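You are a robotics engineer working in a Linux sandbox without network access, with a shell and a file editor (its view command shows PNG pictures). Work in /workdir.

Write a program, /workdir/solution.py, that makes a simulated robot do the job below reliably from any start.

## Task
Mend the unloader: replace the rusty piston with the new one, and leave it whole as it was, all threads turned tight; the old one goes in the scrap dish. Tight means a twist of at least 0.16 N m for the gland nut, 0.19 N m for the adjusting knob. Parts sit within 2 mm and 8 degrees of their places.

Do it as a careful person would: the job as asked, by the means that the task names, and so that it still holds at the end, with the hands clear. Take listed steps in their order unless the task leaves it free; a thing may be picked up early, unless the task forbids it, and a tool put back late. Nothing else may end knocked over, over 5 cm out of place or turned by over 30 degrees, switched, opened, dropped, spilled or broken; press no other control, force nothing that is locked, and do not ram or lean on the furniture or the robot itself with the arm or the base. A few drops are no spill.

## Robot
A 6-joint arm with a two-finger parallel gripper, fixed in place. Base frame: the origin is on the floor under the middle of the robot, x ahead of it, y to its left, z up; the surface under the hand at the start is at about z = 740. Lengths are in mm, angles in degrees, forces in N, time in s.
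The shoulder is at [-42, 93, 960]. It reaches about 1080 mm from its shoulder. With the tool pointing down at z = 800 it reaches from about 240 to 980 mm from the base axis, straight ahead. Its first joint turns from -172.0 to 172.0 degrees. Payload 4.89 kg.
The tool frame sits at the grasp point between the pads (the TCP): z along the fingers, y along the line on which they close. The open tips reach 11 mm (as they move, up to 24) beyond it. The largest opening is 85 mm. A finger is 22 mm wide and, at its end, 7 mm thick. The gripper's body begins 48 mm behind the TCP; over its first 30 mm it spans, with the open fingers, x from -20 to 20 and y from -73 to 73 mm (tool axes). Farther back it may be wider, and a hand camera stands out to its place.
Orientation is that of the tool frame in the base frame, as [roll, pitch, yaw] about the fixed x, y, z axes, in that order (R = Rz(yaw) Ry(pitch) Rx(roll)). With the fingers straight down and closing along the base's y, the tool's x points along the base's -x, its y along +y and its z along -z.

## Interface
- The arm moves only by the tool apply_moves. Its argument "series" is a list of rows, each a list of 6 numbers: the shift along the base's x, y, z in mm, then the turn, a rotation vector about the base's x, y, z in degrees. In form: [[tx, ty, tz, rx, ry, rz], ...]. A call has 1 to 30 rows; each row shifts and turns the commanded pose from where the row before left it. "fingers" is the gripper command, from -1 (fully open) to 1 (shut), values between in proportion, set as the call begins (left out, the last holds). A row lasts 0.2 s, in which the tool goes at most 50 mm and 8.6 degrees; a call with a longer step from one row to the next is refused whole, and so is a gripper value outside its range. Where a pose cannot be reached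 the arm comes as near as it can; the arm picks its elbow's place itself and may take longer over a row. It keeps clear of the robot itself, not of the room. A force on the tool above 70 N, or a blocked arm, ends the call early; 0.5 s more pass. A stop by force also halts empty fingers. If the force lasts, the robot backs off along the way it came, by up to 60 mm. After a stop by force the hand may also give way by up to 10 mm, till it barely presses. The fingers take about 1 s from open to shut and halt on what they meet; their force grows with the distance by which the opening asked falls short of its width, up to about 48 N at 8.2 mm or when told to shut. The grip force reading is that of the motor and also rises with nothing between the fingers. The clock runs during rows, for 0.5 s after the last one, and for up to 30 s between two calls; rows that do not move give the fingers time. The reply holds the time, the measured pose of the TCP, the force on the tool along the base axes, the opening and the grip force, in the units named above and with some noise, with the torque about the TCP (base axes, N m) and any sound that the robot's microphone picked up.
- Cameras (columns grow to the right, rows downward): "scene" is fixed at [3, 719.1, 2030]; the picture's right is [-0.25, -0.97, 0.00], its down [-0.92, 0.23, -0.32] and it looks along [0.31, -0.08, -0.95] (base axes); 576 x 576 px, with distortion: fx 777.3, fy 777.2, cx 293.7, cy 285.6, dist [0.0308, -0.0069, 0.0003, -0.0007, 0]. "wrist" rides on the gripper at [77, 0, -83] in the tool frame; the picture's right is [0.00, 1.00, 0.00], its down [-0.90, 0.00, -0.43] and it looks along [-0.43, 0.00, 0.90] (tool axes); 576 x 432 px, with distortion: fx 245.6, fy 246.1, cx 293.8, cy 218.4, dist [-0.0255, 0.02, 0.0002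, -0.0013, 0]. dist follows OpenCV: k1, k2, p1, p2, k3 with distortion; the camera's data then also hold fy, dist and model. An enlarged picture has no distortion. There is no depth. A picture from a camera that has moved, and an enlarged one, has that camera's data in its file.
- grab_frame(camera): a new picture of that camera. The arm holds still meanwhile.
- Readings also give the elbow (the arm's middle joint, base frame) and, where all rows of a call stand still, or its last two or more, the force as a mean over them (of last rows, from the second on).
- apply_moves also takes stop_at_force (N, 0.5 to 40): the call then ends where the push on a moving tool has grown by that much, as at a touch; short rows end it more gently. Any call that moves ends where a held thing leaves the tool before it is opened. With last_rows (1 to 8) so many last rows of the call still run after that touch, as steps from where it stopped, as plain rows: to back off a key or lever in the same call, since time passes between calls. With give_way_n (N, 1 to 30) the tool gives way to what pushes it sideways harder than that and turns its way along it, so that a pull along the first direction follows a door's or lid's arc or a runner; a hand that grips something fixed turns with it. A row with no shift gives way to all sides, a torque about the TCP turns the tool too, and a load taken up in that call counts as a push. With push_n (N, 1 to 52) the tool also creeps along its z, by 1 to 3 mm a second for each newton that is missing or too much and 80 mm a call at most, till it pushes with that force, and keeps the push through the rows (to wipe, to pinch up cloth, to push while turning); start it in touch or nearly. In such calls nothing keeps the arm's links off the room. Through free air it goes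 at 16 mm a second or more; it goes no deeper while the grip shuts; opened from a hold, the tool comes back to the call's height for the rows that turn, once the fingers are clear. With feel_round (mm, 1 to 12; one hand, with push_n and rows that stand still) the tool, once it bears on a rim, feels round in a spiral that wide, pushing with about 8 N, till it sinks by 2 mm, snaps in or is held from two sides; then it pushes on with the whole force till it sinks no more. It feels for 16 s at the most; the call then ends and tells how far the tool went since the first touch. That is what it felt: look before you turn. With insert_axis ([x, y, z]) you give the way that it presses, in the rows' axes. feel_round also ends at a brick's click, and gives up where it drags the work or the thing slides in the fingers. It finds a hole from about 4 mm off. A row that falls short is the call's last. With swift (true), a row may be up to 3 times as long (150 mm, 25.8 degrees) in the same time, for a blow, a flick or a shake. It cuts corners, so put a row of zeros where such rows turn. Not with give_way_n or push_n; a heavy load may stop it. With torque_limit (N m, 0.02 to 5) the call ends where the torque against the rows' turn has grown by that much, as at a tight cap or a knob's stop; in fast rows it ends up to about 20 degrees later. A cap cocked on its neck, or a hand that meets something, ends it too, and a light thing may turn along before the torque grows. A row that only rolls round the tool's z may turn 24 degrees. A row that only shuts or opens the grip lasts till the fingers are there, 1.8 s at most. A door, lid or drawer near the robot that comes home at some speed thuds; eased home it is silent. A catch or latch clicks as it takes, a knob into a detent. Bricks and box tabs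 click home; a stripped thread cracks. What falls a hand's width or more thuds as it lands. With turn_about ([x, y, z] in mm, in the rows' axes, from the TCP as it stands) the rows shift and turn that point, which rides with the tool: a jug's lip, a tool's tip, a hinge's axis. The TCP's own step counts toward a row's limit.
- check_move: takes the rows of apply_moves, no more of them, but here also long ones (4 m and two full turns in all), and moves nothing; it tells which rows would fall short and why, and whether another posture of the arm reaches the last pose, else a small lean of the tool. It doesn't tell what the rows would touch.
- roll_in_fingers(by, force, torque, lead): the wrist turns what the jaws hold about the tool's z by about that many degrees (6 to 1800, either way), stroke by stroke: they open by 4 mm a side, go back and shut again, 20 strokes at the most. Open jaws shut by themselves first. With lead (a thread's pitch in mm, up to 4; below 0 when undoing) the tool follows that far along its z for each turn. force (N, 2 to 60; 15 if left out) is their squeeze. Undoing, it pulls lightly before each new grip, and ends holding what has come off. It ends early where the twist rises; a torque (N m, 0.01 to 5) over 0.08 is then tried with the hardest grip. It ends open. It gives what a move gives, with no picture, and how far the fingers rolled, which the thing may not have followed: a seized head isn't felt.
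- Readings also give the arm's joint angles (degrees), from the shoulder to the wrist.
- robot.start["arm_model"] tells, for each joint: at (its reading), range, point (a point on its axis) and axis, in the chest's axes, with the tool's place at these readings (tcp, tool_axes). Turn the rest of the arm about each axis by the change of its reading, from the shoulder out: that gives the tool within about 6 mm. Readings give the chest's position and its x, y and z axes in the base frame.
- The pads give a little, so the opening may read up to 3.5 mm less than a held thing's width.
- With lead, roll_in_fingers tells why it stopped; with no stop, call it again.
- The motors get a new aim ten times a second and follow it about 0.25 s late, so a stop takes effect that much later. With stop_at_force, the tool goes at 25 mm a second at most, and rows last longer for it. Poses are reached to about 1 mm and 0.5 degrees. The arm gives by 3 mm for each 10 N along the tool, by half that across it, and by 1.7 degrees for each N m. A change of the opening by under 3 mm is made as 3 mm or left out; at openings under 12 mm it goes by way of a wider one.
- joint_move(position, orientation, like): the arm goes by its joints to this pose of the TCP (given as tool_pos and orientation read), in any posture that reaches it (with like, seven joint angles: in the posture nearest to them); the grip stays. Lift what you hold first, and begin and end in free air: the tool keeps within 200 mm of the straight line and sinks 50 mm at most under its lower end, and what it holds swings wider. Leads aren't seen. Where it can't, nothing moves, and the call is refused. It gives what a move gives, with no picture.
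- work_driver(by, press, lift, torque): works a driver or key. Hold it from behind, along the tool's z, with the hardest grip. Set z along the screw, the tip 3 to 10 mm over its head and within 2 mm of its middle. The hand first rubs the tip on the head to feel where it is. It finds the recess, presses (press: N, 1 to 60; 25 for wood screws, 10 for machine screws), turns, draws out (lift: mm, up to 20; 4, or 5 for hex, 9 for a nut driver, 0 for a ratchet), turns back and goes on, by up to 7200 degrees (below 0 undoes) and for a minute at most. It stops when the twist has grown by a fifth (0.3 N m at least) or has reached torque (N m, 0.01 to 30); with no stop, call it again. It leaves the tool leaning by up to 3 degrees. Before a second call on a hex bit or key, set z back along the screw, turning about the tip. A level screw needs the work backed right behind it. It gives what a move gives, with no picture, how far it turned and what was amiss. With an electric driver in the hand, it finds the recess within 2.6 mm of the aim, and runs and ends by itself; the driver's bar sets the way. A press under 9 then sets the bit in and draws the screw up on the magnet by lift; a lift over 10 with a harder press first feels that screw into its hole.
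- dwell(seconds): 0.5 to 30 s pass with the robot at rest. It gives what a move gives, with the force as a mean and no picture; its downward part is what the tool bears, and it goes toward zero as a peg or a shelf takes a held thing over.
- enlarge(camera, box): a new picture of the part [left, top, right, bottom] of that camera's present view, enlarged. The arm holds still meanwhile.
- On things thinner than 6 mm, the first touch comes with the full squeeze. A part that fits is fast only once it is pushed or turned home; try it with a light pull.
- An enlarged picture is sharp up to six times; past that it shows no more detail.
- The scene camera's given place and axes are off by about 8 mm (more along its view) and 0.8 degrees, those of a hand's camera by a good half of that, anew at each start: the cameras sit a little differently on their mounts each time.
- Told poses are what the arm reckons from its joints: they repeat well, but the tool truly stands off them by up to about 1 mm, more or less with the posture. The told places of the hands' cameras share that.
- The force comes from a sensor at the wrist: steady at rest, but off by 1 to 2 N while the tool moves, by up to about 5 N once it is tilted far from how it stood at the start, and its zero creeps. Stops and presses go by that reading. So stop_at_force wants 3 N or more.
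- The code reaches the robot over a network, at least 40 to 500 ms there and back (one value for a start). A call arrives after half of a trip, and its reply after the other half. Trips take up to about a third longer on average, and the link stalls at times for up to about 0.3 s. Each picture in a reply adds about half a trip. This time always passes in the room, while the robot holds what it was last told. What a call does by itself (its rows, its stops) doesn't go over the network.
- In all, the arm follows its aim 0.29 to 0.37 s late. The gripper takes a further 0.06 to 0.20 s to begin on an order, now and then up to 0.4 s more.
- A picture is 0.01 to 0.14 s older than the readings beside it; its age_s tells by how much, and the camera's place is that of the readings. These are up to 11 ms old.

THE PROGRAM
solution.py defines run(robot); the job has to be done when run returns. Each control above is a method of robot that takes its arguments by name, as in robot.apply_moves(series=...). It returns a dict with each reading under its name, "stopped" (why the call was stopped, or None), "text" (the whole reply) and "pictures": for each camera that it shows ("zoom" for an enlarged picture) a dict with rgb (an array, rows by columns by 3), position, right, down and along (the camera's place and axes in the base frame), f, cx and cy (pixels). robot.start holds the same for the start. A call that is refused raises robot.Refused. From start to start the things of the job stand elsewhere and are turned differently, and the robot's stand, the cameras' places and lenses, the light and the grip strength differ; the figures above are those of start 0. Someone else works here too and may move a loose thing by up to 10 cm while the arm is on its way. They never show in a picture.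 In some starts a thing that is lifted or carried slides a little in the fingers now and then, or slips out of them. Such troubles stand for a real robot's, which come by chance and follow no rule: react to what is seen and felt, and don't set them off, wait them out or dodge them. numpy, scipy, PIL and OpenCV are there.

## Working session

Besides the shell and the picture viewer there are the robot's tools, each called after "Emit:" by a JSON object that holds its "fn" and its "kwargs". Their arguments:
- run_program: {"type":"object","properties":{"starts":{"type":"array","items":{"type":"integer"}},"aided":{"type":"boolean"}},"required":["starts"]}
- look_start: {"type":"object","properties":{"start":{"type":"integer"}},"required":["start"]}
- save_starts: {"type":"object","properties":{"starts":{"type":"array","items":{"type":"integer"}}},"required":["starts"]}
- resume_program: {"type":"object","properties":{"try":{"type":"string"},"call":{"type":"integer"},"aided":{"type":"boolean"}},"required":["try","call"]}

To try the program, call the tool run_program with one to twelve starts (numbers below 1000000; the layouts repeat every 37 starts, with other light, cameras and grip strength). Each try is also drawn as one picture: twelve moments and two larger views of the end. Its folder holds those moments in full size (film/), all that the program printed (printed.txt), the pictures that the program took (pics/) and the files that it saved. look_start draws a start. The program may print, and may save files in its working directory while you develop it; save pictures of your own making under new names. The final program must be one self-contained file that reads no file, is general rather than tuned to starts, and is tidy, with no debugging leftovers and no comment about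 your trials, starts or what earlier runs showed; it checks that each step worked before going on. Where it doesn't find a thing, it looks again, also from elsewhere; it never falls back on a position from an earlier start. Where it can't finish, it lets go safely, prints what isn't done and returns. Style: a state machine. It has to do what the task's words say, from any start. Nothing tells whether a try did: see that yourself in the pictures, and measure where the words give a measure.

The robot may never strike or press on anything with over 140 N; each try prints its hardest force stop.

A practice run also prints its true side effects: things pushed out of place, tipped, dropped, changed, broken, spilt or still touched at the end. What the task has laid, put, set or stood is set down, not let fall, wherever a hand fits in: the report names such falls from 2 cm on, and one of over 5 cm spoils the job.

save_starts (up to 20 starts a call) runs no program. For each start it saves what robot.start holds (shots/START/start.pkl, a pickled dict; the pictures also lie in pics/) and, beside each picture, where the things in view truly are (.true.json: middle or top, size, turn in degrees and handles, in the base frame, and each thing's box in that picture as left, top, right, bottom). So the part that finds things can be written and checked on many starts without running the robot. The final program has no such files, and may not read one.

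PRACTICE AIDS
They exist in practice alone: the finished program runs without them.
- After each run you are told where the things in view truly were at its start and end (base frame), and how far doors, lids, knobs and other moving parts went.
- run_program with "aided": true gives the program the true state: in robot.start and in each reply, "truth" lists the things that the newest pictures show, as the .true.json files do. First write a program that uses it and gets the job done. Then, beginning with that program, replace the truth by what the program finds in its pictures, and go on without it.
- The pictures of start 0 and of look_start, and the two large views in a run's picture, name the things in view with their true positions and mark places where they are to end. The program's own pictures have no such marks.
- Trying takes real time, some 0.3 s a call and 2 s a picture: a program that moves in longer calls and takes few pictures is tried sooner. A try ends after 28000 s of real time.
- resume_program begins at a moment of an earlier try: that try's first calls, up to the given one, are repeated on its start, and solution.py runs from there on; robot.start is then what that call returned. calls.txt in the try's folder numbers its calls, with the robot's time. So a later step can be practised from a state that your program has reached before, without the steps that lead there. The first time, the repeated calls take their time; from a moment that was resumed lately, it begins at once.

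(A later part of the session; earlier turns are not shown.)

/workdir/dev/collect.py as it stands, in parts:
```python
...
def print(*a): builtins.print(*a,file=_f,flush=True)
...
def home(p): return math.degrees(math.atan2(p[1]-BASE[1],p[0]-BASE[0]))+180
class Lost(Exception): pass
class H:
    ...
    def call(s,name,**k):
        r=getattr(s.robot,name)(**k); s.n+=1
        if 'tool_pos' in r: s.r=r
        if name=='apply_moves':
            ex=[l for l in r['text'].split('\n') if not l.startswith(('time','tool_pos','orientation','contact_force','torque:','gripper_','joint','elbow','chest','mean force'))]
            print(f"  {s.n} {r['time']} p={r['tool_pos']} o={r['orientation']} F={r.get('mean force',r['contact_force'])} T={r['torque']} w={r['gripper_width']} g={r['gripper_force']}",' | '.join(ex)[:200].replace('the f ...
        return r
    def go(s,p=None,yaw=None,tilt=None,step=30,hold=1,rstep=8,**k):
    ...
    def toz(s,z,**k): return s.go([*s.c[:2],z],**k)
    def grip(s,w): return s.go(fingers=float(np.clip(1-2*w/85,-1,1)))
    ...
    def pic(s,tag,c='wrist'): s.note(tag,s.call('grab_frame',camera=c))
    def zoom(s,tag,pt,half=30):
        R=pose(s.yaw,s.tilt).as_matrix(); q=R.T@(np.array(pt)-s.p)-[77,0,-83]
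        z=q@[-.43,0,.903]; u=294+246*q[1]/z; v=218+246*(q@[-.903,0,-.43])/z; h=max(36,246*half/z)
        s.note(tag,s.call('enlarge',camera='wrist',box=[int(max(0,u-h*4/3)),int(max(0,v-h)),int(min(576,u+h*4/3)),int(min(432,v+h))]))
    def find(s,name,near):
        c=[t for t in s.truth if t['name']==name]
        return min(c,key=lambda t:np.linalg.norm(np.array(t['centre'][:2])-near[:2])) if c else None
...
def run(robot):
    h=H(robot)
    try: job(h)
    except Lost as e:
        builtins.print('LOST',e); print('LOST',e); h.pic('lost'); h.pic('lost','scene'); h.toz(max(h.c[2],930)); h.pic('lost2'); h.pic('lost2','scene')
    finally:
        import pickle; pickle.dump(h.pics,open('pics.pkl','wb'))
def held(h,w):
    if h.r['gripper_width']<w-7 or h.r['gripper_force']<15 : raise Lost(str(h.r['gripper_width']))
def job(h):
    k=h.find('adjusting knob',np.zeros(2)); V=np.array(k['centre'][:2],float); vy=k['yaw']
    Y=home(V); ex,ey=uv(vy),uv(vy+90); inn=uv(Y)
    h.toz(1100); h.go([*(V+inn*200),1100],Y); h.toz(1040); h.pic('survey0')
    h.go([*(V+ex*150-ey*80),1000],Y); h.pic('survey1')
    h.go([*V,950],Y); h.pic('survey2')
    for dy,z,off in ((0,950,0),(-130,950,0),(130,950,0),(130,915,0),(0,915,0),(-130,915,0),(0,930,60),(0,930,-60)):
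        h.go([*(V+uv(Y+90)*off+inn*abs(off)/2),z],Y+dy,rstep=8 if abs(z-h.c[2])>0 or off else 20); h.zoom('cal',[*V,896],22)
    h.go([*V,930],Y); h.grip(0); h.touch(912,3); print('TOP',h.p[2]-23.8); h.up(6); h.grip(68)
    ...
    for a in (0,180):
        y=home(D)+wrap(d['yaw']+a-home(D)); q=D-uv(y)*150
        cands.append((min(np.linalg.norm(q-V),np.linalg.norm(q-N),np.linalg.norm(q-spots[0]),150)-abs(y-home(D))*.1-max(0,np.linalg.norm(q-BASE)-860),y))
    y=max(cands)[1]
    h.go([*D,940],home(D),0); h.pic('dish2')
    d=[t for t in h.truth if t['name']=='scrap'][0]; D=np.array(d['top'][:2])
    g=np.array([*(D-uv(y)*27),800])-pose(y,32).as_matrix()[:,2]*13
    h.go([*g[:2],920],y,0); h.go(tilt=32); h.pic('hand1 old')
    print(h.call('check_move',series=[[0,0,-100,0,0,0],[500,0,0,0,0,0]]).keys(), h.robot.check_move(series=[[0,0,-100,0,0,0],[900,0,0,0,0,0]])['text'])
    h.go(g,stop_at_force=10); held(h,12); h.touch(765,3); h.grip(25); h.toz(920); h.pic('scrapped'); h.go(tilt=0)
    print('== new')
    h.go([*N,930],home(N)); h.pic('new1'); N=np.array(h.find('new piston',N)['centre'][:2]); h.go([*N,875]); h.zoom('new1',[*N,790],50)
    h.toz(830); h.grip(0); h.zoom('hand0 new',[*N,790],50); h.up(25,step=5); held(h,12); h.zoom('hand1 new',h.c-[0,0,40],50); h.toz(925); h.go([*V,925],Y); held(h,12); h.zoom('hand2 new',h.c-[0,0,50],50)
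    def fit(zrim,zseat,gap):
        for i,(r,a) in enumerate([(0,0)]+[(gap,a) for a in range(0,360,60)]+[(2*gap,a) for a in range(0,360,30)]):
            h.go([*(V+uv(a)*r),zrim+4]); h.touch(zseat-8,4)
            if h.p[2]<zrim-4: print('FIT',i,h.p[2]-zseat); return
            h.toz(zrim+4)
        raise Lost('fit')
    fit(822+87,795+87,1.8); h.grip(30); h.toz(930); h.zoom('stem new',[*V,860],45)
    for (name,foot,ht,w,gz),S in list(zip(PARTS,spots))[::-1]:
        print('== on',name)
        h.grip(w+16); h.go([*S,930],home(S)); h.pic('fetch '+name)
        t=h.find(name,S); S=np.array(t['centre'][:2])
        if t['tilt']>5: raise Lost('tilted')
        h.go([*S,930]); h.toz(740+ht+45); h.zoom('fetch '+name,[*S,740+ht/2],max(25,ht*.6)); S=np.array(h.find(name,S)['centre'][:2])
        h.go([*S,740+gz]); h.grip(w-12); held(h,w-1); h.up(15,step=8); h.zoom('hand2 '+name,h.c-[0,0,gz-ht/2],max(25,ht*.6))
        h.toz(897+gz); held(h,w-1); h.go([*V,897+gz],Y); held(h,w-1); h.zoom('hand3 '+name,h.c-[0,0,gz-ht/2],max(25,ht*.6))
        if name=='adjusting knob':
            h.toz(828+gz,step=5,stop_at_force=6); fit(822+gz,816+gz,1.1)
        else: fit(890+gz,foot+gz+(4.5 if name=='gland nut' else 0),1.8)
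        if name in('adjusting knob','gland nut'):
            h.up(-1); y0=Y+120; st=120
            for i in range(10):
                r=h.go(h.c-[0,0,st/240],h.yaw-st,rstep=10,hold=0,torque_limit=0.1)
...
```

```bash
cd /workdir && python3 - <<'E'
import pickle
P=pickle.load(open('runs/013_start4/pics.pkl','rb'))
for m,p in P[-14:]:
    print(m['tag'],m['n'],m['time'],[(t['name'],t['centre']) for t in m['truth'] if t['name']=='spring washer'])
E
tail -16 runs/013_start4/log.txt | cut -c1-170; cat runs/013_start4/printed.txt | cut -c1-300 | head
```

```text
hand2 spring washer 241 433.4 [('spring washer', [590.0, -369.0, 759.0]), ('spring washer', [660.0, -380.0, 744.0])]
hand3 spring washer 244 438.0 [('spring washer', [730.0, -555.0, 902.0]), ('spring washer', [660.0, -380.0, 744.0])]
fitted spring washer 250 449.9 [('spring washer', [731.0, -555.0, 841.0]), ('spring washer', [660.0, -380.0, 744.0])]
fetch valve spring 253 453.8 [('spring washer', [731.0, -555.0, 841.0]), ('spring washer', [660.0, -380.0, 744.0])]
fetch valve spring 256 456.8 [('spring washer', [731.0, -555.0, 841.0]), ('spring washer', [660.0, -380.0, 744.0])]
hand2 valve spring 260 461.3 [('spring washer', [731.0, -555.0, 841.0]), ('spring washer', [660.0, -380.0, 744.0])]
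hand3 valve spring 263 465.8 [('spring washer', [731.0, -555.0, 841.0]), ('spring washer', [660.0, -380.0, 744.0])]
fitted valve spring 269 477.4 [('spring washer', [731.0, -555.0, 841.0]), ('spring washer', [660.0, -380.0, 744.0])]
fetch spring washer 272 480.9 [('spring washer', [731.0, -555.0, 841.0]), ('spring washer', [660.0, -380.0, 744.0])]
fetch spring washer 275 484.1 [('spring washer', [733.0, -314.0, 744.0])]
lost 278 488.7 [('spring washer', [743.0, -311.0, 744.0])]
lost 279 488.7 [('spring washer', [731.0, -555.0, 841.0]), ('spring washer', [743.0, -311.0, 744.0])]
lost2 281 491.1 [('spring washer', [731.0, -555.0, 841.0]), ('spring washer', [743.0, -311.0, 744.0])]
lost2 282 491.1 [('spring washer', [731.0, -555.0, 841.0]), ('spring washer', [743.0, -311.0, 744.0])]
PIC fitted valve spring 269 [('new piston', [730.0, -555.0, 843.0], 0), ('spring washer', [731.0, -555.0, 841.0], 0), ('valve spring', [731.0, -554.0, 860.0], 0), ('sprin
== on spring washer
  270 478.6 p=[730.7, -554.5, 929.4] o=[179.8, 0.1, 141.3] F=[-0.03, 0.35, -1.07] T=[-0.08, 0.03, -0.01] w=42.3 g=0.1 
  271 480.9 p=[660.5, -379.7, 929.3] o=[179.7, 0.2, 148.3] F=[0.9, 0.7, -0.3] T=[-0.11, 0.16, -0.01] w=42.3 g=0.1 
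PIC fetch spring washer 272 [('new piston', [730.0, -555.0, 843.0], 0), ('spring washer', [731.0, -555.0, 841.0], 0), ('valve spring', [731.0, -554.0, 860.0], 0), ('sprin
  273 482.1 p=[660.4, -379.7, 929.5] o=[179.6, 0.1, 148.3] F=[0.79, 0.45, -0.5] T=[-0.09, 0.16, -0.01] w=42.3 g=0.0 
  274 484.1 p=[660.9, -379.9, 794.0] o=[179.6, 0.1, 148.3] F=[0.1, 0.1, -0.5] T=[-0.04, 0.04, 0.01] w=42.3 g=0.1 
PIC fetch spring washer 275 [('new piston', [730.0, -555.0, 843.0], 0), ('spring washer', [733.0, -314.0, 744.0], 0), ('adjusting knob', [760.0, -430.0, 783.0], 0), ('rus
  276 485.9 p=[733.6, -312.8, 768.8] o=[179.4, 0.2, 148.4] F=[-1.9, 2.0, 6.9] T=[0.23, -0.1, 0.05] w=43.8 g=1.0 
  277 488.7 p=[734.8, -314.1, 772.5] o=[179.8, 0.6, 148.3] F=[-0.68, -0.09, 12.23] T=[-0.06, 0.09, 0.01] w=11.5 g=0.1 
LOST 11.5
PIC lost 278 [('new piston', [730.0, -555.0, 843.0], 0), ('spring washer', [743.0, -311.0, 744.0], 0), ('adjusting knob', [760.0, -430.0, 783.0], 0), ('scrap dish', [560.
PIC lost 279 [('new piston', [730.0, -555.0, 843.0], 0), ('spring washer', [731.0, -555.0, 841.0], 0), ('valve spring', [731.0, -554.0, 860.0], 0), ('spring washer', [743
  280 491.1 p=[733.1, -313.5, 929.9] o=[179.8, 0.1, 148.3] F=[-0.2, 0.1, -0.9] T=[-0.03, -0.03, -0.01] w=14.0 g=0.1 
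PIC lost2 281 [('new piston', [730.0, -555.0, 843.0], 0), ('spring washer', [731.0, -555.0, 841.0], 0), ('valve spring', [731.0, -554.0, 860.0], 0), ('spring washer', [74
PIC lost2 282 [('new piston', [730.0, -555.0, 843.0], 0), ('spring washer', [731.0, -555.0, 841.0], 0), ('valve spring', [731.0, -554.0, 860.0], 0), ('spring washer', [74
LOST 11.5
```

View /workdir/runs/013_start4/film.png

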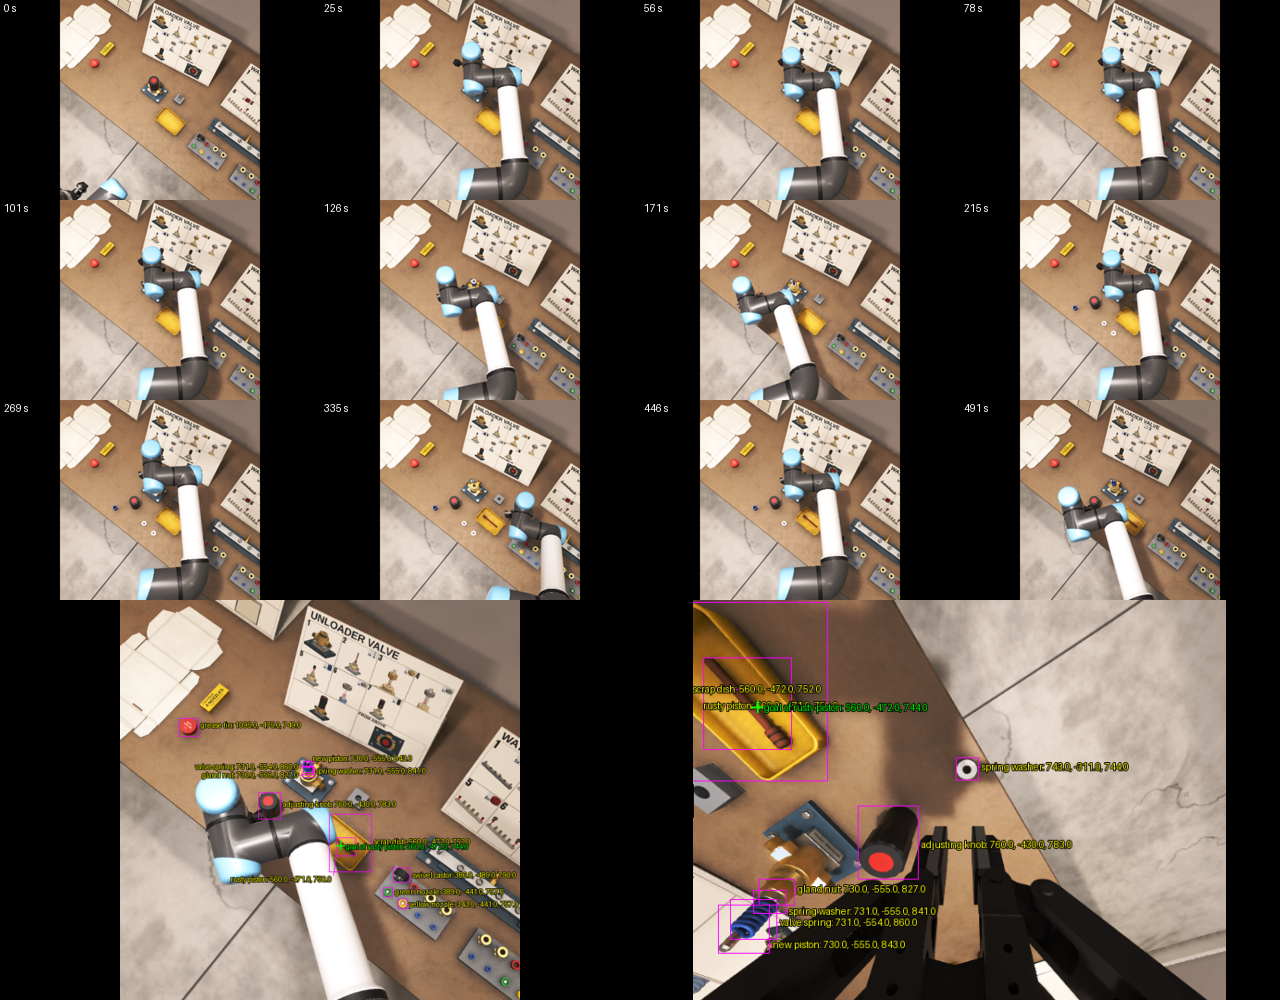

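```bash
cd /workdir && cat > dev/show.py <<'E'
import pickle,sys,cv2,numpy as np
def load(run): return pickle.load(open(f'/workdir/runs/{run}/pics.pkl','rb'))
def mont(items,out,cols,w=288):
    ims=[]
    for tag,im in items:
        im=np.ascontiguousarray(im); h=w*3//4
        s=min(w/im.shape[1],h/im.shape[0]); im=cv2.resize(im,None,fx=s,fy=s,interpolation=cv2.INTER_AREA)
        c=np.zeros((h,w,3),np.uint8); c[:min(h,im.shape[0]),:min(w,im.shape[1])]=im[:h,:w]
        cv2.putText(c,tag,(3,12),0,.4,(0,0,0),3); cv2.putText(c,tag,(3,12),0,.4,(0,255,0),1); ims.append(c)
    while len(ims)%cols: ims.append(np.zeros_like(ims[0]))
    cv2.imwrite(out,np.vstack([np.hstack(ims[i:i+cols]) for i in range(0,len(ims),cols)])[...,::-1])
if __name__=='__main__':
    P=load(sys.argv[1]); keys=sys.argv[2].split(',')
    mont([(f"{m['n']} {m['tag']}",list(p.values())[0]['rgb']) for m,p in P if any(m['tag'].startswith(k) for k in keys)],'/tmp/m.png',int(sys.argv[3]),int(sys.argv[4]) if len(sys.argv)>4 else 288)
E
python3 dev/show.py 013_start4 hand,parked,fetch 7 230
```

```text
(no output)
```

View /tmp/m.png

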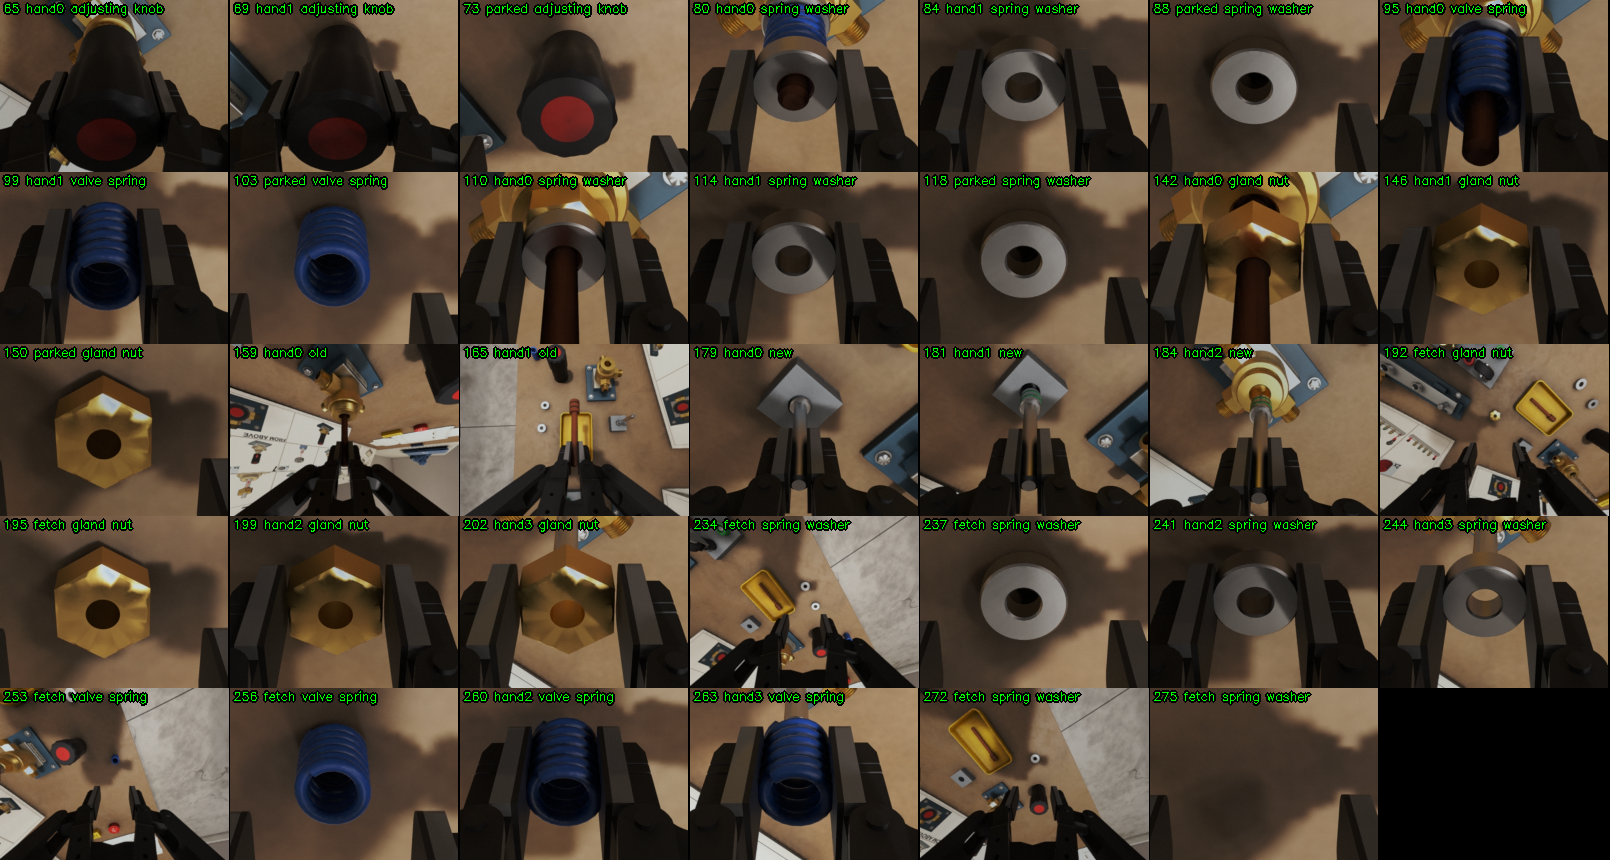

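```bash
cd /workdir && python3 - <<'E'
s=open('dev/collect.py').read()
old=s[s.index("        h.grip(w+16); h.go([*S,930],home(S)); h.pic('fetch '+name)"):s.index("        h.go([*S,740+gz]); h.grip(w-12)")]
new='''        h.grip(w+16); S=approach(h,name,S,740+ht+45,ht)
'''
s=s.replace(old,new)
old=s[s.index("    h.go([*N,930],home(N)); h.pic('new1')"):s.index("    h.toz(830); h.grip(0); h.zoom('hand0 new'")]
s=s.replace(old,"    N=approach(h,'new piston',N,875,98)\n")
s=s.replace("def job(h):","""def approach(h,name,S,z,ht):
    for i in range(3):
        h.go([*S,930],home(S)); h.pic('fetch '+name)
        t=h.find(name,S)
        if t is None or np.linalg.norm(np.array(t['centre'][:2])-S)>115: raise Lost('unseen')
        S=np.array(t['centre'][:2])
        if t['tilt']>5: raise Lost('tilted')
        h.go([*S,930]); h.toz(z); h.zoom('fetch '+name,[*S,740+ht/2],max(25,ht*.6)); t=h.find(name,S)
        if t and np.linalg.norm(np.array(t['centre'][:2])-S)<3: return np.array(t['centre'][:2])
        print('MOVED',name); h.toz(930)
    raise Lost('approach')
def job(h):""")
s=s.replace("""    print(h.call('check_move',series=[[0,0,-100,0,0,0],[500,0,0,0,0,0]]).keys(), h.robot.check_move(series=[[0,0,-100,0,0,0],[900,0,0,0,0,0]])['text'])\n""","")
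s=s.replace("h.go(g,stop_at_force=10); held(h,12);","h.go(g+[0,0,20]); h.pic('hand2 old'); h.go(g,stop_at_force=10); held(h,12);")
s=s.replace("    h=H(robot)\n","    h=H(robot); h.pics.append((dict(tag='start',n=0,truth=robot.start['truth'],p=robot.start['tool_pos'],o=robot.start['orientation'],w=85,time=0),robot.start['pictures']))\n")
open('dev/collect.py','w').write(s)
E
cp dev/collect.py solution.py && python3 -c "import ast;ast.parse(open('solution.py').read())"
```

```text
(no output)
```

Emit:
{"fn": "run_program", "kwargs": {"starts": [1,2,3,5,7,9,10,13], "aided": true}}

```text
start 1: the program ran to its end; ended at 569 s after 289 calls; force stops 0; side effects: none; picture: runs/014_start1/film.png
truly, at the start (base frame, mm): new piston middle [495.0, 545.0, 790.0], turned -90.0 degrees; adjusting knob middle [455.0, 680.0, 853.0], turned -90.0 degrees; scrap top [412.0, 498.0, 744.0], turned 101.0 degrees; swivel castor middle [389.0, 336.0, 790.0], turned -90.0 degrees; quick coupler middle [389.0, 247.0, 775.0], turned -90.0 degrees; quick coupler middle [389.0, 201.0, 775.0], turned -90.0 degrees; height spacer middle [389.0, 293.0, 764.0], turned -90.0 degrees; jet strainer middle [341.0, 247.0, 756.0], turned -90.0 degrees; yellow nozzle middle [341.0, 293.0, 757.0], turned -90.0 degrees; jet strainer middle [341.0, 201.0, 756.0], turned -90.0 degrees; spray bar middle [522.0, 145.0, 777.0], turned -90.0 degrees; green nozzle middle [341.0, 339.0, 757.0], turned -90.0 degrees; broom leaflet middle [704.0, 145.0, 873.0], turned -90.0 degrees; scrap dish middle [412.0, 498.0, 752.0], turned 101.0 degrees
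truly, at the end (base frame, mm): new piston middle [455.0, 680.0, 843.0], turned -82.0 degrees; spring washer middle [455.0, 681.0, 841.0], turned -90.0 degrees; valve spring middle [455.0, 681.0, 860.0], turned -105.0 degrees; spring washer middle [362.0, 578.0, 744.0], turned -62.0 degrees; gland nut middle [455.0, 680.0, 827.0], turned -115.0 degrees; adjusting knob middle [330.0, 711.0, 783.0], turned -171.0 degrees; rusty piston middle [412.0, 498.0, 750.0], turned -165.0 degrees; scrap top [412.0, 498.0, 744.0], turned 101.0 degrees; scrap dish middle [412.0, 498.0, 752.0], turned 101.0 degrees; swivel castor middle [389.0, 336.0, 790.0], turned -90.0 degrees; green nozzle middle [341.0, 339.0, 757.0], turned -90.0 degrees; yellow nozzle middle [341.0, 293.0, 757.0], turned -90.0 degrees; valve leaflet middle [673.0, 600.0, 873.0], turned -82.0 degrees; jet strainer middle [341.0, 247.0, 756.0], turned -90.0 degrees
truly, parts that move: service kit box right front ear turns from 90 (shut) to 0 (open) degrees: -0 at the start, -0 to -0 on the way, -0 at the end; service kit box right side turns from 90 (shut) to 0 (open) degrees: 0 at the start, 0 to 0 on the way, 0 at the end; service kit box right back ear turns from 90 (shut) to 0 (open) degrees: 0 at the start, 0 to 0 on the way, 0 at the end
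LOST 14.4

start 2: the program ran to its end; ended at 612 s after 343 calls; force stops 0; side effects: none; picture: runs/014_start2/film.png
truly, at the start (base frame, mm): new piston middle [495.0, 595.0, 790.0], turned -90.0 degrees; adjusting knob middle [455.0, 730.0, 853.0], turned -90.0 degrees; scrap top [474.0, 496.0, 744.0], turned -149.0 degrees; swivel castor middle [389.0, 386.0, 790.0], turned -90.0 degrees; height spacer middle [389.0, 343.0, 764.0], turned -90.0 degrees; quick coupler middle [389.0, 297.0, 775.0], turned -90.0 degrees; green nozzle middle [341.0, 389.0, 757.0], turned -90.0 degrees; yellow nozzle middle [341.0, 343.0, 757.0], turned -90.0 degrees; quick coupler middle [389.0, 251.0, 775.0], turned -90.0 degrees; jet strainer middle [341.0, 297.0, 756.0], turned -90.0 degrees; scrap dish middle [474.0, 496.0, 752.0], turned -149.0 degrees; jet strainer middle [341.0, 251.0, 756.0], turned -90.0 degrees; spray bar middle [522.0, 195.0, 777.0], turned -90.0 degrees
truly, at the end (base frame, mm): adjusting knob middle [455.0, 730.0, 853.0], turned -173.0 degrees; rusty piston middle [474.0, 498.0, 750.0], turned 126.0 degrees; scrap top [474.0, 496.0, 744.0], turned -149.0 degrees; valve leaflet middle [702.0, 813.0, 873.0], turned -93.0 degrees; scrap dish middle [474.0, 496.0, 752.0], turned -149.0 degrees; swivel castor middle [389.0, 386.0, 790.0], turned -90.0 degrees; green nozzle middle [341.0, 389.0, 757.0], turned -90.0 degrees; nozzle pack middle [485.0, 1095.0, 749.0], turned 0.0 degrees; grease tin middle [375.0, 1095.0, 749.0], turned -90.0 degrees; height spacer middle [389.0, 343.0, 764.0], turned -90.0 degrees; yellow nozzle middle [341.0, 343.0, 757.0], turned -90.0 degrees
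truly, parts that move: service kit box right side turns from 90 (shut) to 0 (open) degrees: 0 at the start, 0 to 0 on the way, 0 at the end; service kit box right front ear turns from 90 (shut) to 0 (open) degrees: -0 at the start, -0 to -0 on the way, -0 at the end

start 3: the program ran to its end; ended at 637 s after 351 calls; force stops 0; side effects: none; picture: runs/014_start3/film.png
truly, at the start (base frame, mm): new piston middle [545.0, -545.0, 790.0], turned 180.0 degrees; adjusting knob middle [680.0, -505.0, 853.0], turned 180.0 degrees; scrap top [480.0, -403.0, 744.0], turned 175.0 degrees; swivel castor middle [336.0, -439.0, 790.0], turned -180.0 degrees; green nozzle middle [339.0, -391.0, 757.0], turned -180.0 degrees; yellow nozzle middle [293.0, -391.0, 757.0], turned -180.0 degrees; jet strainer middle [247.0, -391.0, 756.0], turned 180.0 degrees; quick coupler middle [247.0, -439.0, 775.0], turned -180.0 degrees; height spacer middle [293.0, -439.0, 764.0], turned -180.0 degrees; scrap dish middle [480.0, -403.0, 752.0], turned 175.0 degrees; jet strainer middle [201.0, -391.0, 756.0], turned 180.0 degrees; quick coupler middle [201.0, -439.0, 775.0], turned 180.0 degrees
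truly, at the end (base frame, mm): adjusting knob middle [680.0, -505.0, 853.0], turned 97.0 degrees; rusty piston middle [481.0, -403.0, 750.0], turned 88.0 degrees; scrap top [480.0, -403.0, 744.0], turned 175.0 degrees; valve leaflet middle [604.0, -708.0, 873.0], turned 169.0 degrees; scrap dish middle [480.0, -403.0, 752.0], turned 175.0 degrees; swivel castor middle [336.0, -439.0, 790.0], turned -180.0 degrees; green nozzle middle [339.0, -391.0, 757.0], turned -180.0 degrees; nozzle pack middle [1045.0, -535.0, 749.0], turned -90.0 degrees; grease tin middle [1045.0, -425.0, 749.0], turned 180.0 degrees; height spacer middle [293.0, -439.0, 764.0], turned -180.0 degrees; yellow nozzle middle [293.0, -391.0, 757.0], turned -180.0 degrees
truly, parts that move: service kit box right front ear turns from 90 (shut) to 0 (open) degrees: -0 at the start, -0 to -0 on the way, -0 at the end; service kit box right side turns from 90 (shut) to 0 (open) degrees: 0 at the start, 0 to 0 on the way, 0 at the end; service kit box right back ear turns from 90 (shut) to 0 (open) degrees: 0 at the start, 0 to 0 on the way, 0 at the end

start 5: the program ran to its end; ended at 916 s after 462 calls; force stops 0; side effects: none; picture: runs/014_start5/film.png
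truly, at the start (base frame, mm): new piston middle [495.0, -595.0, 790.0], turned 180.0 degrees; adjusting knob middle [630.0, -555.0, 853.0], turned 180.0 degrees; scrap top [442.0, -467.0, 744.0], turned -142.0 degrees; swivel castor middle [286.0, -489.0, 790.0], turned 180.0 degrees; yellow nozzle middle [243.0, -441.0, 757.0], turned 180.0 degrees; green nozzle middle [289.0, -441.0, 757.0], turned 180.0 degrees; quick coupler middle [197.0, -489.0, 775.0], turned 180.0 degrees; jet strainer middle [197.0, -441.0, 756.0], turned 180.0 degrees; height spacer middle [243.0, -489.0, 764.0], turned 180.0 degrees; quick coupler middle [151.0, -489.0, 775.0], turned 180.0 degrees; jet strainer middle [151.0, -441.0, 756.0], turned 180.0 degrees; scrap dish middle [442.0, -467.0, 752.0], turned -142.0 degrees; spray bar middle [95.0, -622.0, 777.0], turned 180.0 degrees
truly, at the end (base frame, mm): adjusting knob middle [630.0, -555.0, 853.0], turned 97.0 degrees; rusty piston middle [442.0, -465.0, 750.0], turned 130.0 degrees; scrap top [442.0, -467.0, 744.0], turned -142.0 degrees; valve leaflet middle [579.0, -770.0, 873.0], turned 170.0 degrees; scrap dish middle [442.0, -467.0, 752.0], turned -142.0 degrees; swivel castor middle [286.0, -489.0, 790.0], turned 180.0 degrees; green nozzle middle [289.0, -441.0, 757.0], turned 180.0 degrees; nozzle pack middle [995.0, -585.0, 749.0], turned -90.0 degrees; grease tin middle [995.0, -475.0, 749.0], turned 180.0 degrees; height spacer middle [243.0, -489.0, 764.0], turned 180.0 degrees; yellow nozzle middle [243.0, -441.0, 757.0], turned 180.0 degrees
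truly, parts that move: service kit box right front ear turns from 90 (shut) to 0 (open) degrees: -0 at the start, -0 to -0 on the way, -0 at the end; service kit box right side turns from 90 (shut) to 0 (open) degrees: 0 at the start, 0 to 0 on the way, 0 at the end; service kit box right back ear turns from 90 (shut) to 0 (open) degrees: 0 at the start, 0 to 0 on the way, 0 at the end

start 7: the program ran to its end; ended at 841 s after 389 calls; force stops 0; side effects: none; picture: runs/014_start7/film.png
truly, at the start (base frame, mm): new piston middle [495.0, 645.0, 790.0], turned -90.0 degrees; adjusting knob middle [455.0, 780.0, 853.0], turned -90.0 degrees; scrap top [294.0, 760.0, 744.0], turned -90.0 degrees; quick coupler middle [389.0, 301.0, 775.0], turned -90.0 degrees; quick coupler middle [389.0, 347.0, 775.0], turned -90.0 degrees; spray bar middle [522.0, 245.0, 777.0], turned -90.0 degrees; jet strainer middle [341.0, 301.0, 756.0], turned -90.0 degrees; swivel castor middle [389.0, 436.0, 790.0], turned -90.0 degrees; jet strainer middle [341.0, 347.0, 756.0], turned -90.0 degrees; height spacer middle [389.0, 393.0, 764.0], turned -90.0 degrees; yellow nozzle middle [341.0, 393.0, 757.0], turned -90.0 degrees; broom leaflet middle [704.0, 245.0, 873.0], turned -90.0 degrees; green nozzle middle [341.0, 439.0, 757.0], turned -90.0 degrees
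truly, at the end (base frame, mm): adjusting knob middle [455.0, 780.0, 853.0], turned -175.0 degrees; rusty piston middle [296.0, 759.0, 750.0], turned -176.0 degrees; scrap top [294.0, 760.0, 744.0], turned -90.0 degrees; scrap dish middle [294.0, 760.0, 752.0], turned -90.0 degrees; valve leaflet middle [700.0, 706.0, 873.0], turned -105.0 degrees; swivel castor middle [389.0, 436.0, 790.0], turned -90.0 degrees; green nozzle middle [341.0, 439.0, 757.0], turned -90.0 degrees; nozzle pack middle [485.0, 1145.0, 749.0], turned 0.0 degrees; grease tin middle [375.0, 1145.0, 749.0], turned -90.0 degrees; height spacer middle [389.0, 393.0, 764.0], turned -90.0 degrees; yellow nozzle middle [341.0, 393.0, 757.0], turned -90.0 degrees

start 9: the program ran to its end; ended at 654 s after 347 calls; force stops 0; side effects: none; picture: runs/014_start9/film.png
truly, at the start (base frame, mm): new piston middle [672.0, 170.0, 790.0], turned -45.0 degrees; adjusting knob middle [548.0, 237.0, 853.0], turned -45.0 degrees; scrap top [743.0, 111.0, 744.0], turned 24.0 degrees; green nozzle middle [709.0, -85.0, 757.0], turned -45.0 degrees; swivel castor middle [745.0, -53.0, 790.0], turned -45.0 degrees; yellow nozzle middle [741.0, -117.0, 757.0], turned -45.0 degrees
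truly, at the end (base frame, mm): adjusting knob middle [548.0, 237.0, 853.0], turned -129.0 degrees; rusty piston middle [744.0, 110.0, 750.0], turned -67.0 degrees; scrap top [743.0, 111.0, 744.0], turned 24.0 degrees; scrap dish middle [743.0, 111.0, 752.0], turned 24.0 degrees; valve leaflet middle [806.0, 370.0, 873.0], turned -52.0 degrees; swivel castor middle [745.0, -53.0, 790.0], turned -45.0 degrees; green nozzle middle [709.0, -85.0, 757.0], turned -45.0 degrees; yellow nozzle middle [741.0, -117.0, 757.0], turned -45.0 degrees

start 10: the program ran to its end; ended at 724 s after 342 calls; force stops 0; side effects: none; picture: runs/014_start10/film.png
truly, at the start (base frame, mm): new piston middle [595.0, -545.0, 790.0], turned 180.0 degrees; adjusting knob middle [730.0, -505.0, 853.0], turned 180.0 degrees; scrap top [637.0, -356.0, 744.0], turned -166.0 degrees; quick coupler middle [251.0, -439.0, 775.0], turned 180.0 degrees; quick coupler middle [297.0, -439.0, 775.0], turned 180.0 degrees; spray bar middle [195.0, -572.0, 777.0], turned 180.0 degrees; jet strainer middle [251.0, -391.0, 756.0], turned 180.0 degrees; jet strainer middle [297.0, -391.0, 756.0], turned 180.0 degrees; swivel castor middle [386.0, -439.0, 790.0], turned 180.0 degrees; height spacer middle [343.0, -439.0, 764.0], turned 180.0 degrees; yellow nozzle middle [343.0, -391.0, 757.0], turned 180.0 degrees; green nozzle middle [389.0, -391.0, 757.0], turned 180.0 degrees; broom leaflet middle [195.0, -754.0, 873.0], turned 180.0 degrees
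truly, at the end (base frame, mm): adjusting knob middle [730.0, -505.0, 853.0], turned 100.0 degrees; rusty piston middle [638.0, -356.0, 750.0], turned 107.0 degrees; scrap top [637.0, -356.0, 744.0], turned -166.0 degrees; valve leaflet middle [648.0, -727.0, 873.0], turned 179.0 degrees; scrap dish middle [637.0, -356.0, 752.0], turned -166.0 degrees; swivel castor middle [386.0, -439.0, 790.0], turned 180.0 degrees; green nozzle middle [389.0, -391.0, 757.0], turned 180.0 degrees; nozzle pack middle [1095.0, -535.0, 749.0], turned -90.0 degrees; grease tin middle [1095.0, -425.0, 749.0], turned 180.0 degrees; height spacer middle [343.0, -439.0, 764.0], turned 180.0 degrees; yellow nozzle middle [343.0, -391.0, 757.0], turned 180.0 degrees
truly, parts that move: service kit box right front ear turns from 90 (shut) to 0 (open) degrees: -0 at the start, -0 to -0 on the way, -0 at the end; service kit box right side turns from 90 (shut) to 0 (open) degrees: 0 at the start, 0 to 0 on the way, 0 at the end; service kit box right back ear turns from 90 (shut) to 0 (open) degrees: 0 at the start, 0 to 0 on the way, 0 at the end

start 13: the program ran to its end; ended at 200 s after 116 calls; force stops 0; side effects: none; picture: runs/014_start13/film.png
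truly, at the start (base frame, mm): new piston middle [545.0, -545.0, 790.0], turned 180.0 degrees; adjusting knob middle [680.0, -505.0, 853.0], turned 180.0 degrees; scrap top [579.0, -365.0, 744.0], turned -150.0 degrees; broom leaflet middle [145.0, -754.0, 873.0], turned 180.0 degrees; spray bar middle [145.0, -572.0, 777.0], turned -180.0 degrees; quick coupler middle [201.0, -439.0, 775.0], turned 180.0 degrees; quick coupler middle [247.0, -439.0, 775.0], turned -180.0 degrees; jet strainer middle [201.0, -391.0, 756.0], turned 180.0 degrees; swivel castor middle [336.0, -439.0, 790.0], turned -180.0 degrees; height spacer middle [293.0, -439.0, 764.0], turned -180.0 degrees; jet strainer middle [247.0, -391.0, 756.0], turned 180.0 degrees; yellow nozzle middle [293.0, -391.0, 757.0], turned -180.0 degrees; green nozzle middle [339.0, -391.0, 757.0], turned -180.0 degrees
truly, at the end (base frame, mm): new piston middle [545.0, -545.0, 790.0], turned 180.0 degrees; spring washer middle [680.0, -505.0, 841.0], turned -174.0 degrees; valve spring middle [690.0, -299.0, 755.0], turned -160.0 degrees; spring washer middle [480.0, -460.0, 744.0], turned 172.0 degrees; gland nut middle [680.0, -505.0, 827.0], turned 180.0 degrees; adjusting knob middle [741.0, -390.0, 783.0], turned 100.0 degrees; rusty piston middle [680.0, -505.0, 843.0], turned -180.0 degrees; scrap top [579.0, -365.0, 744.0], turned -150.0 degrees; scrap dish middle [579.0, -365.0, 752.0], turned -150.0 degrees; valve leaflet middle [734.0, -762.0, 873.0], turned -180.0 degrees; swivel castor middle [336.0, -439.0, 790.0], turned -180.0 degrees; green nozzle middle [339.0, -391.0, 757.0], turned -180.0 degrees; nozzle pack middle [1045.0, -535.0, 749.0], turned -90.0 degrees; grease tin middle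 [1045.0, -425.0, 749.0], turned 180.0 degrees; height spacer middle [293.0, -439.0, 764.0], turned -180.0 degrees; yellow nozzle middle [293.0, -391.0, 757.0], turned -180.0 degrees
truly, parts that move: service kit box right front ear turns from 90 (shut) to 0 (open) degrees: -0 at the start, -0 to -0 on the way, -0 at the end; service kit box right side turns from 90 (shut) to 0 (open) degrees: 0 at the start, 0 to 0 on the way, 0 at the end
LOST 17.2
```

```bash
cd /workdir && for s in 1 2 3 5 7 9 10 13; do echo "== $s: $(grep -E '^(FIT|MOVED|LOST|TOP)' runs/014_start$s/log.txt | awk '{printf "%s %s %.1f; ", $1,$2,$3}')"; done
cat > dev/inhand.py <<'E'
import pickle,sys,numpy as np
sys.path.insert(0,'/workdir/dev')
from show import load
from scipy.spatial.transform import Rotation as Rot
for run in sys.argv[1:]:
    out=[]
    for m,p in load(run):
        if m['tag'].startswith('hand'):
            nm=m['tag'][6:]; nm={'old':'rusty piston','new':'new piston'}.get(nm,nm)
            c=[t for t in m['truth'] if t['name']==nm]
            if not c: out.append(m['tag']+' none'); continue
            t=min(c,key=lambda t:np.linalg.norm(np.array(t['centre'])-m['p']))
            R=Rot.from_euler('xyz',m['o'],degrees=True).as_matrix()
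            q=R.T@(np.array(t['centre'])-m['p'])
            out.append(f"{m['tag'][4]}{nm.split()[-1][:4]} {q[0]:.0f},{q[2]:.0f},t{t['tilt']}")
    print(run,' | '.join(out))
E
python3 dev/inhand.py 014_start{1,2,3,5,7,9,10,13}
```

```text
== 1: TOP 896.0 0.0; FIT 0 -0.2; FIT 0 0.7; FIT 0 0.3; FIT 0 -0.7; LOST 14.4 0.0; 
== 2: TOP 896.1 0.0; FIT 0 2.1; FIT 0 0.3; FIT 0 0.2; FIT 0 -0.2; FIT 0 0.3; FIT 0 0.6; 
== 3: TOP 895.6 0.0; FIT 0 0.8; MOVED gland 0.0; FIT 0 0.7; FIT 0 0.2; FIT 0 -0.3; FIT 0 0.4; FIT 0 0.4; 
== 5: TOP 897.1 0.0; FIT 14 1.9; FIT 14 1.4; FIT 0 1.2; FIT 0 -0.6; FIT 0 0.6; FIT 5 0.3; 
== 7: TOP 896.2 0.0; FIT 12 -0.8; FIT 3 0.5; FIT 0 0.3; FIT 0 0.0; FIT 0 0.0; FIT 0 0.2; 
== 9: TOP 896.2 0.0; FIT 0 0.2; FIT 0 0.7; FIT 0 0.3; FIT 0 0.4; FIT 0 0.0; FIT 0 0.7; 
== 10: TOP 896.4000000000001 0.0; FIT 0 -0.4; FIT 0 0.0; FIT 0 0.6; FIT 0 -0.5; FIT 0 0.0; FIT 0 0.7; 
== 13: TOP 896.2 0.0; LOST 17.2 0.0; 
014_start1 0knob -1,22,t0 | 1knob -0,22,t0 | 0wash 0,21,t0 | 1wash 0,20,t0 | 0spri 0,15,t0 | 1spri -0,15,t0 | 0wash 0,21,t0 | 1wash -0,21,t0 | 0nut 0,23,t0 | 1nut -0,23,t0 | 0pist 21,33,t0 | 1pist 21,34,t77 | 2pist 21,34,t77 | 0pist -0,39,t0 | 1pist 0,39,t0 | 2pist 1,39,t0 | 2nut -0,22,t0 | 3nut -0,22,t0 | 2wash 1,22,t0 | 3wash -0,21,t0 | 2spri 0,14,t0 | 3spri 0,14,t0 | 2wash -1,21,t0
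014_start2 0knob -1,22,t0 | 1knob -0,22,t0 | 0wash 1,21,t0 | 1wash 1,21,t0 | 0spri 0,15,t0 | 1spri 1,14,t0 | 0wash 1,21,t0 | 1wash 1,21,t0 | 0nut -1,22,t0 | 1nut -1,22,t0 | 0pist 21,33,t0 | 1pist 22,33,t77 | 2pist 22,33,t77 | 0pist 2,39,t0 | 1pist 1,40,t0 | 2pist 1,42,t0 | 2nut 2,22,t1 | 3nut 1,22,t1 | 2wash 0,21,t0 | 3wash 0,21,t0 | 2spri 0,14,t0 | 3spri -0,15,t0 | 2wash 1,21,t0 | 3wash 1,21,t0 | 2knob 1,21,t0 | 3knob 2,21,t0
014_start3 0knob -3,22,t1 | 1knob -2,22,t1 | 0wash 0,21,t0 | 1wash -1,21,t0 | 0spri -0,15,t0 | 1spri -1,15,t0 | 0wash -1,21,t0 | 1wash 0,21,t0 | 0nut -3,22,t0 | 1nut -2,22,t0 | 0pist 21,34,t0 | 1pist 22,34,t77 | 2pist 23,35,t77 | 0pist -0,40,t0 | 1pist -1,40,t0 | 2pist -0,40,t0 | 2nut -0,22,t0 | 3nut 1,21,t0 | 2wash -1,21,t0 | 3wash 0,20,t0 | 2spri 0,15,t0 | 3spri -0,15,t0 | 2wash 0,21,t0 | 3wash -0,21,t0 | 2knob -0,21,t0 | 3knob -0,21,t0
014_start5 0knob -2,22,t0 | 1knob -1,22,t0 | 0wash 1,20,t0 | 1wash 1,21,t0 | 0spri 0,15,t0 | 1spri 1,15,t0 | 0wash 1,21,t0 | 1wash 0,21,t0 | 0nut -2,22,t1 | 1nut -1,22,t0 | 0pist 21,33,t1 | 1pist 21,35,t76 | 2pist 21,35,t76 | 0pist -0,39,t1 | 1pist -1,40,t0 | 2pist -1,42,t0 | 2nut -1,22,t0 | 3nut -0,23,t0 | 2wash 1,21,t0 | 3wash 0,22,t0 | 2spri 1,14,t0 | 3spri 0,14,t0 | 2wash 0,21,t0 | 3wash -0,22,t0 | 2knob 1,21,t0 | 3knob 0,21,t0
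014_start7 0knob -0,22,t0 | 1knob 0,23,t0 | 0wash 1,21,t0 | 1wash 0,21,t0 | 0spri 1,15,t0 | 1spri 0,15,t0 | 0wash -0,21,t0 | 1wash 0,21,t0 | 0nut -0,22,t0 | 1nut -1,22,t0 | 0pist 20,34,t1 | 1pist 21,34,t77 | 2pist 21,33,t77 | 0pist 1,38,t1 | 1pist -0,38,t0 | 2pist 0,39,t0 | 2nut -0,22,t0 | 3nut -0,21,t0 | 2wash -1,21,t0 | 3wash -1,21,t0 | 2spri -1,15,t0 | 3spri -1,15,t0 | 2wash -0,20,t0 | 3wash -0,20,t0 | 2knob 0,21,t0 | 3knob -0,21,t0
014_start9 0knob -1,22,t0 | 1knob -1,22,t0 | 0wash 2,20,t0 | 1wash 2,20,t0 | 0spri 1,15,t0 | 1spri 1,15,t0 | 0wash 2,22,t1 | 1wash 1,22,t1 | 0nut 0,22,t1 | 1nut -0,22,t1 | 0pist 21,32,t0 | 1pist 22,33,t77 | 2pist 22,33,t77 | 0pist 2,39,t0 | 1pist 2,40,t0 | 2pist 2,40,t0 | 2nut 1,22,t0 | 3nut 1,22,t0 | 2wash -0,21,t0 | 3wash 0,21,t0 | 2spri -0,15,t0 | 3spri 0,15,t0 | 2wash 1,21,t0 | 3wash 0,21,t0 | 2knob 0,21,t0 | 3knob 0,22,t0
014_start10 0knob -1,21,t0 | 1knob -1,22,t0 | 0wash 1,20,t0 | 1wash 0,21,t0 | 0spri -0,15,t0 | 1spri 1,14,t0 | 0wash 0,21,t0 | 1wash 1,21,t0 | 0nut -1,22,t0 | 1nut -1,21,t0 | 0pist 21,33,t0 | 1pist 22,34,t77 | 2pist 22,33,t77 | 0pist 1,39,t0 | 1pist 1,39,t0 | 2pist 1,39,t0 | 2nut 1,21,t0 | 3nut 1,21,t0 | 2wash -0,21,t0 | 3wash -0,21,t0 | 2spri 0,15,t0 | 3spri 0,15,t0 | 2wash 0,20,t0 | 3wash 0,21,t0 | 2knob 0,21,t0 | 3knob -0,21,t0
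014_start13 0knob -0,22,t0 | 1knob -1,22,t0 | 0wash 0,20,t0 | 1wash -0,20,t0 | 0spri 0,15,t0 | 1spri 0,32,t0 | 0wash -0,21,t1
```

```bash
cd /workdir && echo S1; grep -B14 -A3 '^LOST' runs/014_start1/log.txt | sed -E 's/ o=\[[^]]*\]//; s/ T=\[[^]]*\]//' | cut -c1-330 | grep -v '^PIC' ; grep -A4 '^LOST' runs/014_start1/log.txt | grep PIC | head -1| cut -c1-400; echo S13; grep -A32 '== off valve spring' runs/014_start13/log.txt | sed -E 's/ o=\[[^]]*\]//; s/ T=\[[^]]*\]//' | grep -v '^PIC' | cut -c1-300; python3 - <<'E'
import sys; sys.path.insert(0,'dev')
from show import *
it=[]
for r in ('014_start1','014_start13'):
    P=load(r)
    it+=[(f"{m['n']} {m['tag']}",list(p.values())[0]['rgb']) for m,p in P[-10:] if 'scene' not in p]
mont(it,'/tmp/m.png',8,200)
E
```

```text
S1
  272 549.7 p=[455.1, 680.8, 930.0] F=[0.12, -0.2, 0.33] w=38.5 g=0.1 
== on spring washer
  274 551.6 p=[455.1, 680.8, 930.0] F=[0.14, -0.23, 0.32] w=42.5 g=0.0 
  275 554.0 p=[320.0, 600.7, 929.5] F=[0.8, -0.1, 0.2] w=42.5 g=0.0 
  277 555.8 p=[320.1, 600.8, 929.5] F=[0.54, -0.18, 0.42] w=42.5 g=0.1 
  278 558.0 p=[320.2, 600.9, 794.2] F=[0.3, -0.2, 0.5] w=42.5 g=0.0 
  280 559.9 p=[320.1, 600.1, 765.2] F=[0.3, -0.1, 0.3] w=42.5 g=0.0 
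  281 561.9 p=[320.1, 600.1, 765.3] F=[0.37, -0.06, 0.6] w=25.2 g=47.7 
  282 563.5 p=[320.2, 600.3, 780.5] F=[0.2, 0.1, -0.2] w=25.2 g=47.7 
  284 565.9 p=[319.8, 600.1, 921.0] F=[-0.2, 0.2, 0.0] w=14.4 g=0.1 stopped in row 6: the held thing left the tool; the commanded pose is now the measured one
LOST 14.4
  287 568.2 p=[319.9, 600.3, 930.2] F=[0.3, -0.4, 0.2] w=14.4 g=0.2 
PIC lost 285 [('new piston', [455.0, 680.0, 843.0], 0), ('spring washer', [362.0, 578.0, 744.0], 0), ('gland nut', [455.0, 680.0, 827.0], 0), ('adjusting knob', [330.0, 711.0, 783.0], 0), ('rusty piston', [412.0, 498.0, 750.0], 92), ('scrap dish', [412.0, 498.0, 752.0], 0)]
S13
== off valve spring
  90 165.5 p=[479.5, -459.8, 930.0] F=[0.07, -0.13, -0.3] w=38.4 g=0.1 
  91 168.0 p=[680.3, -504.0, 929.8] F=[-0.7, -0.3, 0.1] w=38.4 g=0.0 
  93 169.8 p=[680.2, -504.2, 874.9] F=[-0.6, 0.0, 0.3] w=38.4 g=0.1 
  94 172.3 p=[680.3, -504.2, 875.1] F=[-0.57, -0.08, 0.42] w=21.6 g=30.6 
  96 175.1 p=[680.1, -504.1, 924.8] F=[-0.4, -0.5, -1.1] w=21.6 g=31.2 
  97 177.6 p=[689.6, -298.9, 924.4] F=[-0.5, -0.1, -0.9] w=21.2 g=31.0 
  98 179.7 p=[690.2, -299.0, 786.8] F=[-1.4, 1.3, 4.6] w=21.2 g=30.9 
  100 181.4 p=[690.2, -299.1, 786.8] F=[-0.4, 0.3, 0.2] w=21.2 g=30.5 stopped in row 3: FORCE
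  101 183.1 p=[690.2, -299.1, 786.8] F=[-0.68, 0.3, -0.34] w=38.4 g=0.1 
  102 184.3 p=[689.9, -299.0, 815.1] F=[-0.2, -0.3, -0.8] w=38.4 g=0.0 
  104 186.5 p=[690.1, -299.2, 930.6] F=[-0.4, 0.2, -0.5] w=38.4 g=0.2 
== off spring washer
  105 187.8 p=[690.1, -299.2, 930.5] F=[-0.39, 0.42, -0.56] w=42.4 g=0.0 
  106 190.3 p=[679.6, -504.0, 930.1] F=[-0.4, 0.2, -0.1] w=42.4 g=0.1 
  108 192.3 p=[679.8, -504.2, 861.3] F=[-0.2, -0.1, 0.4] w=42.4 g=0.1 
  109 194.8 p=[679.8, -504.3, 861.6] F=[-0.45, 0.12, 0.7] w=25.6 g=30.2 
  111 197.4 p=[679.8, -504.2, 921.0] F=[0.1, -0.5, -0.1] w=17.2 g=0.1 stopped in row 9: the held thing left the tool; the commanded pose is now the measured one
LOST 17.2
  114 199.4 p=[679.9, -504.3, 930.4] F=[-0.5, 0.2, -0.6] w=16.8 g=0.0 
```

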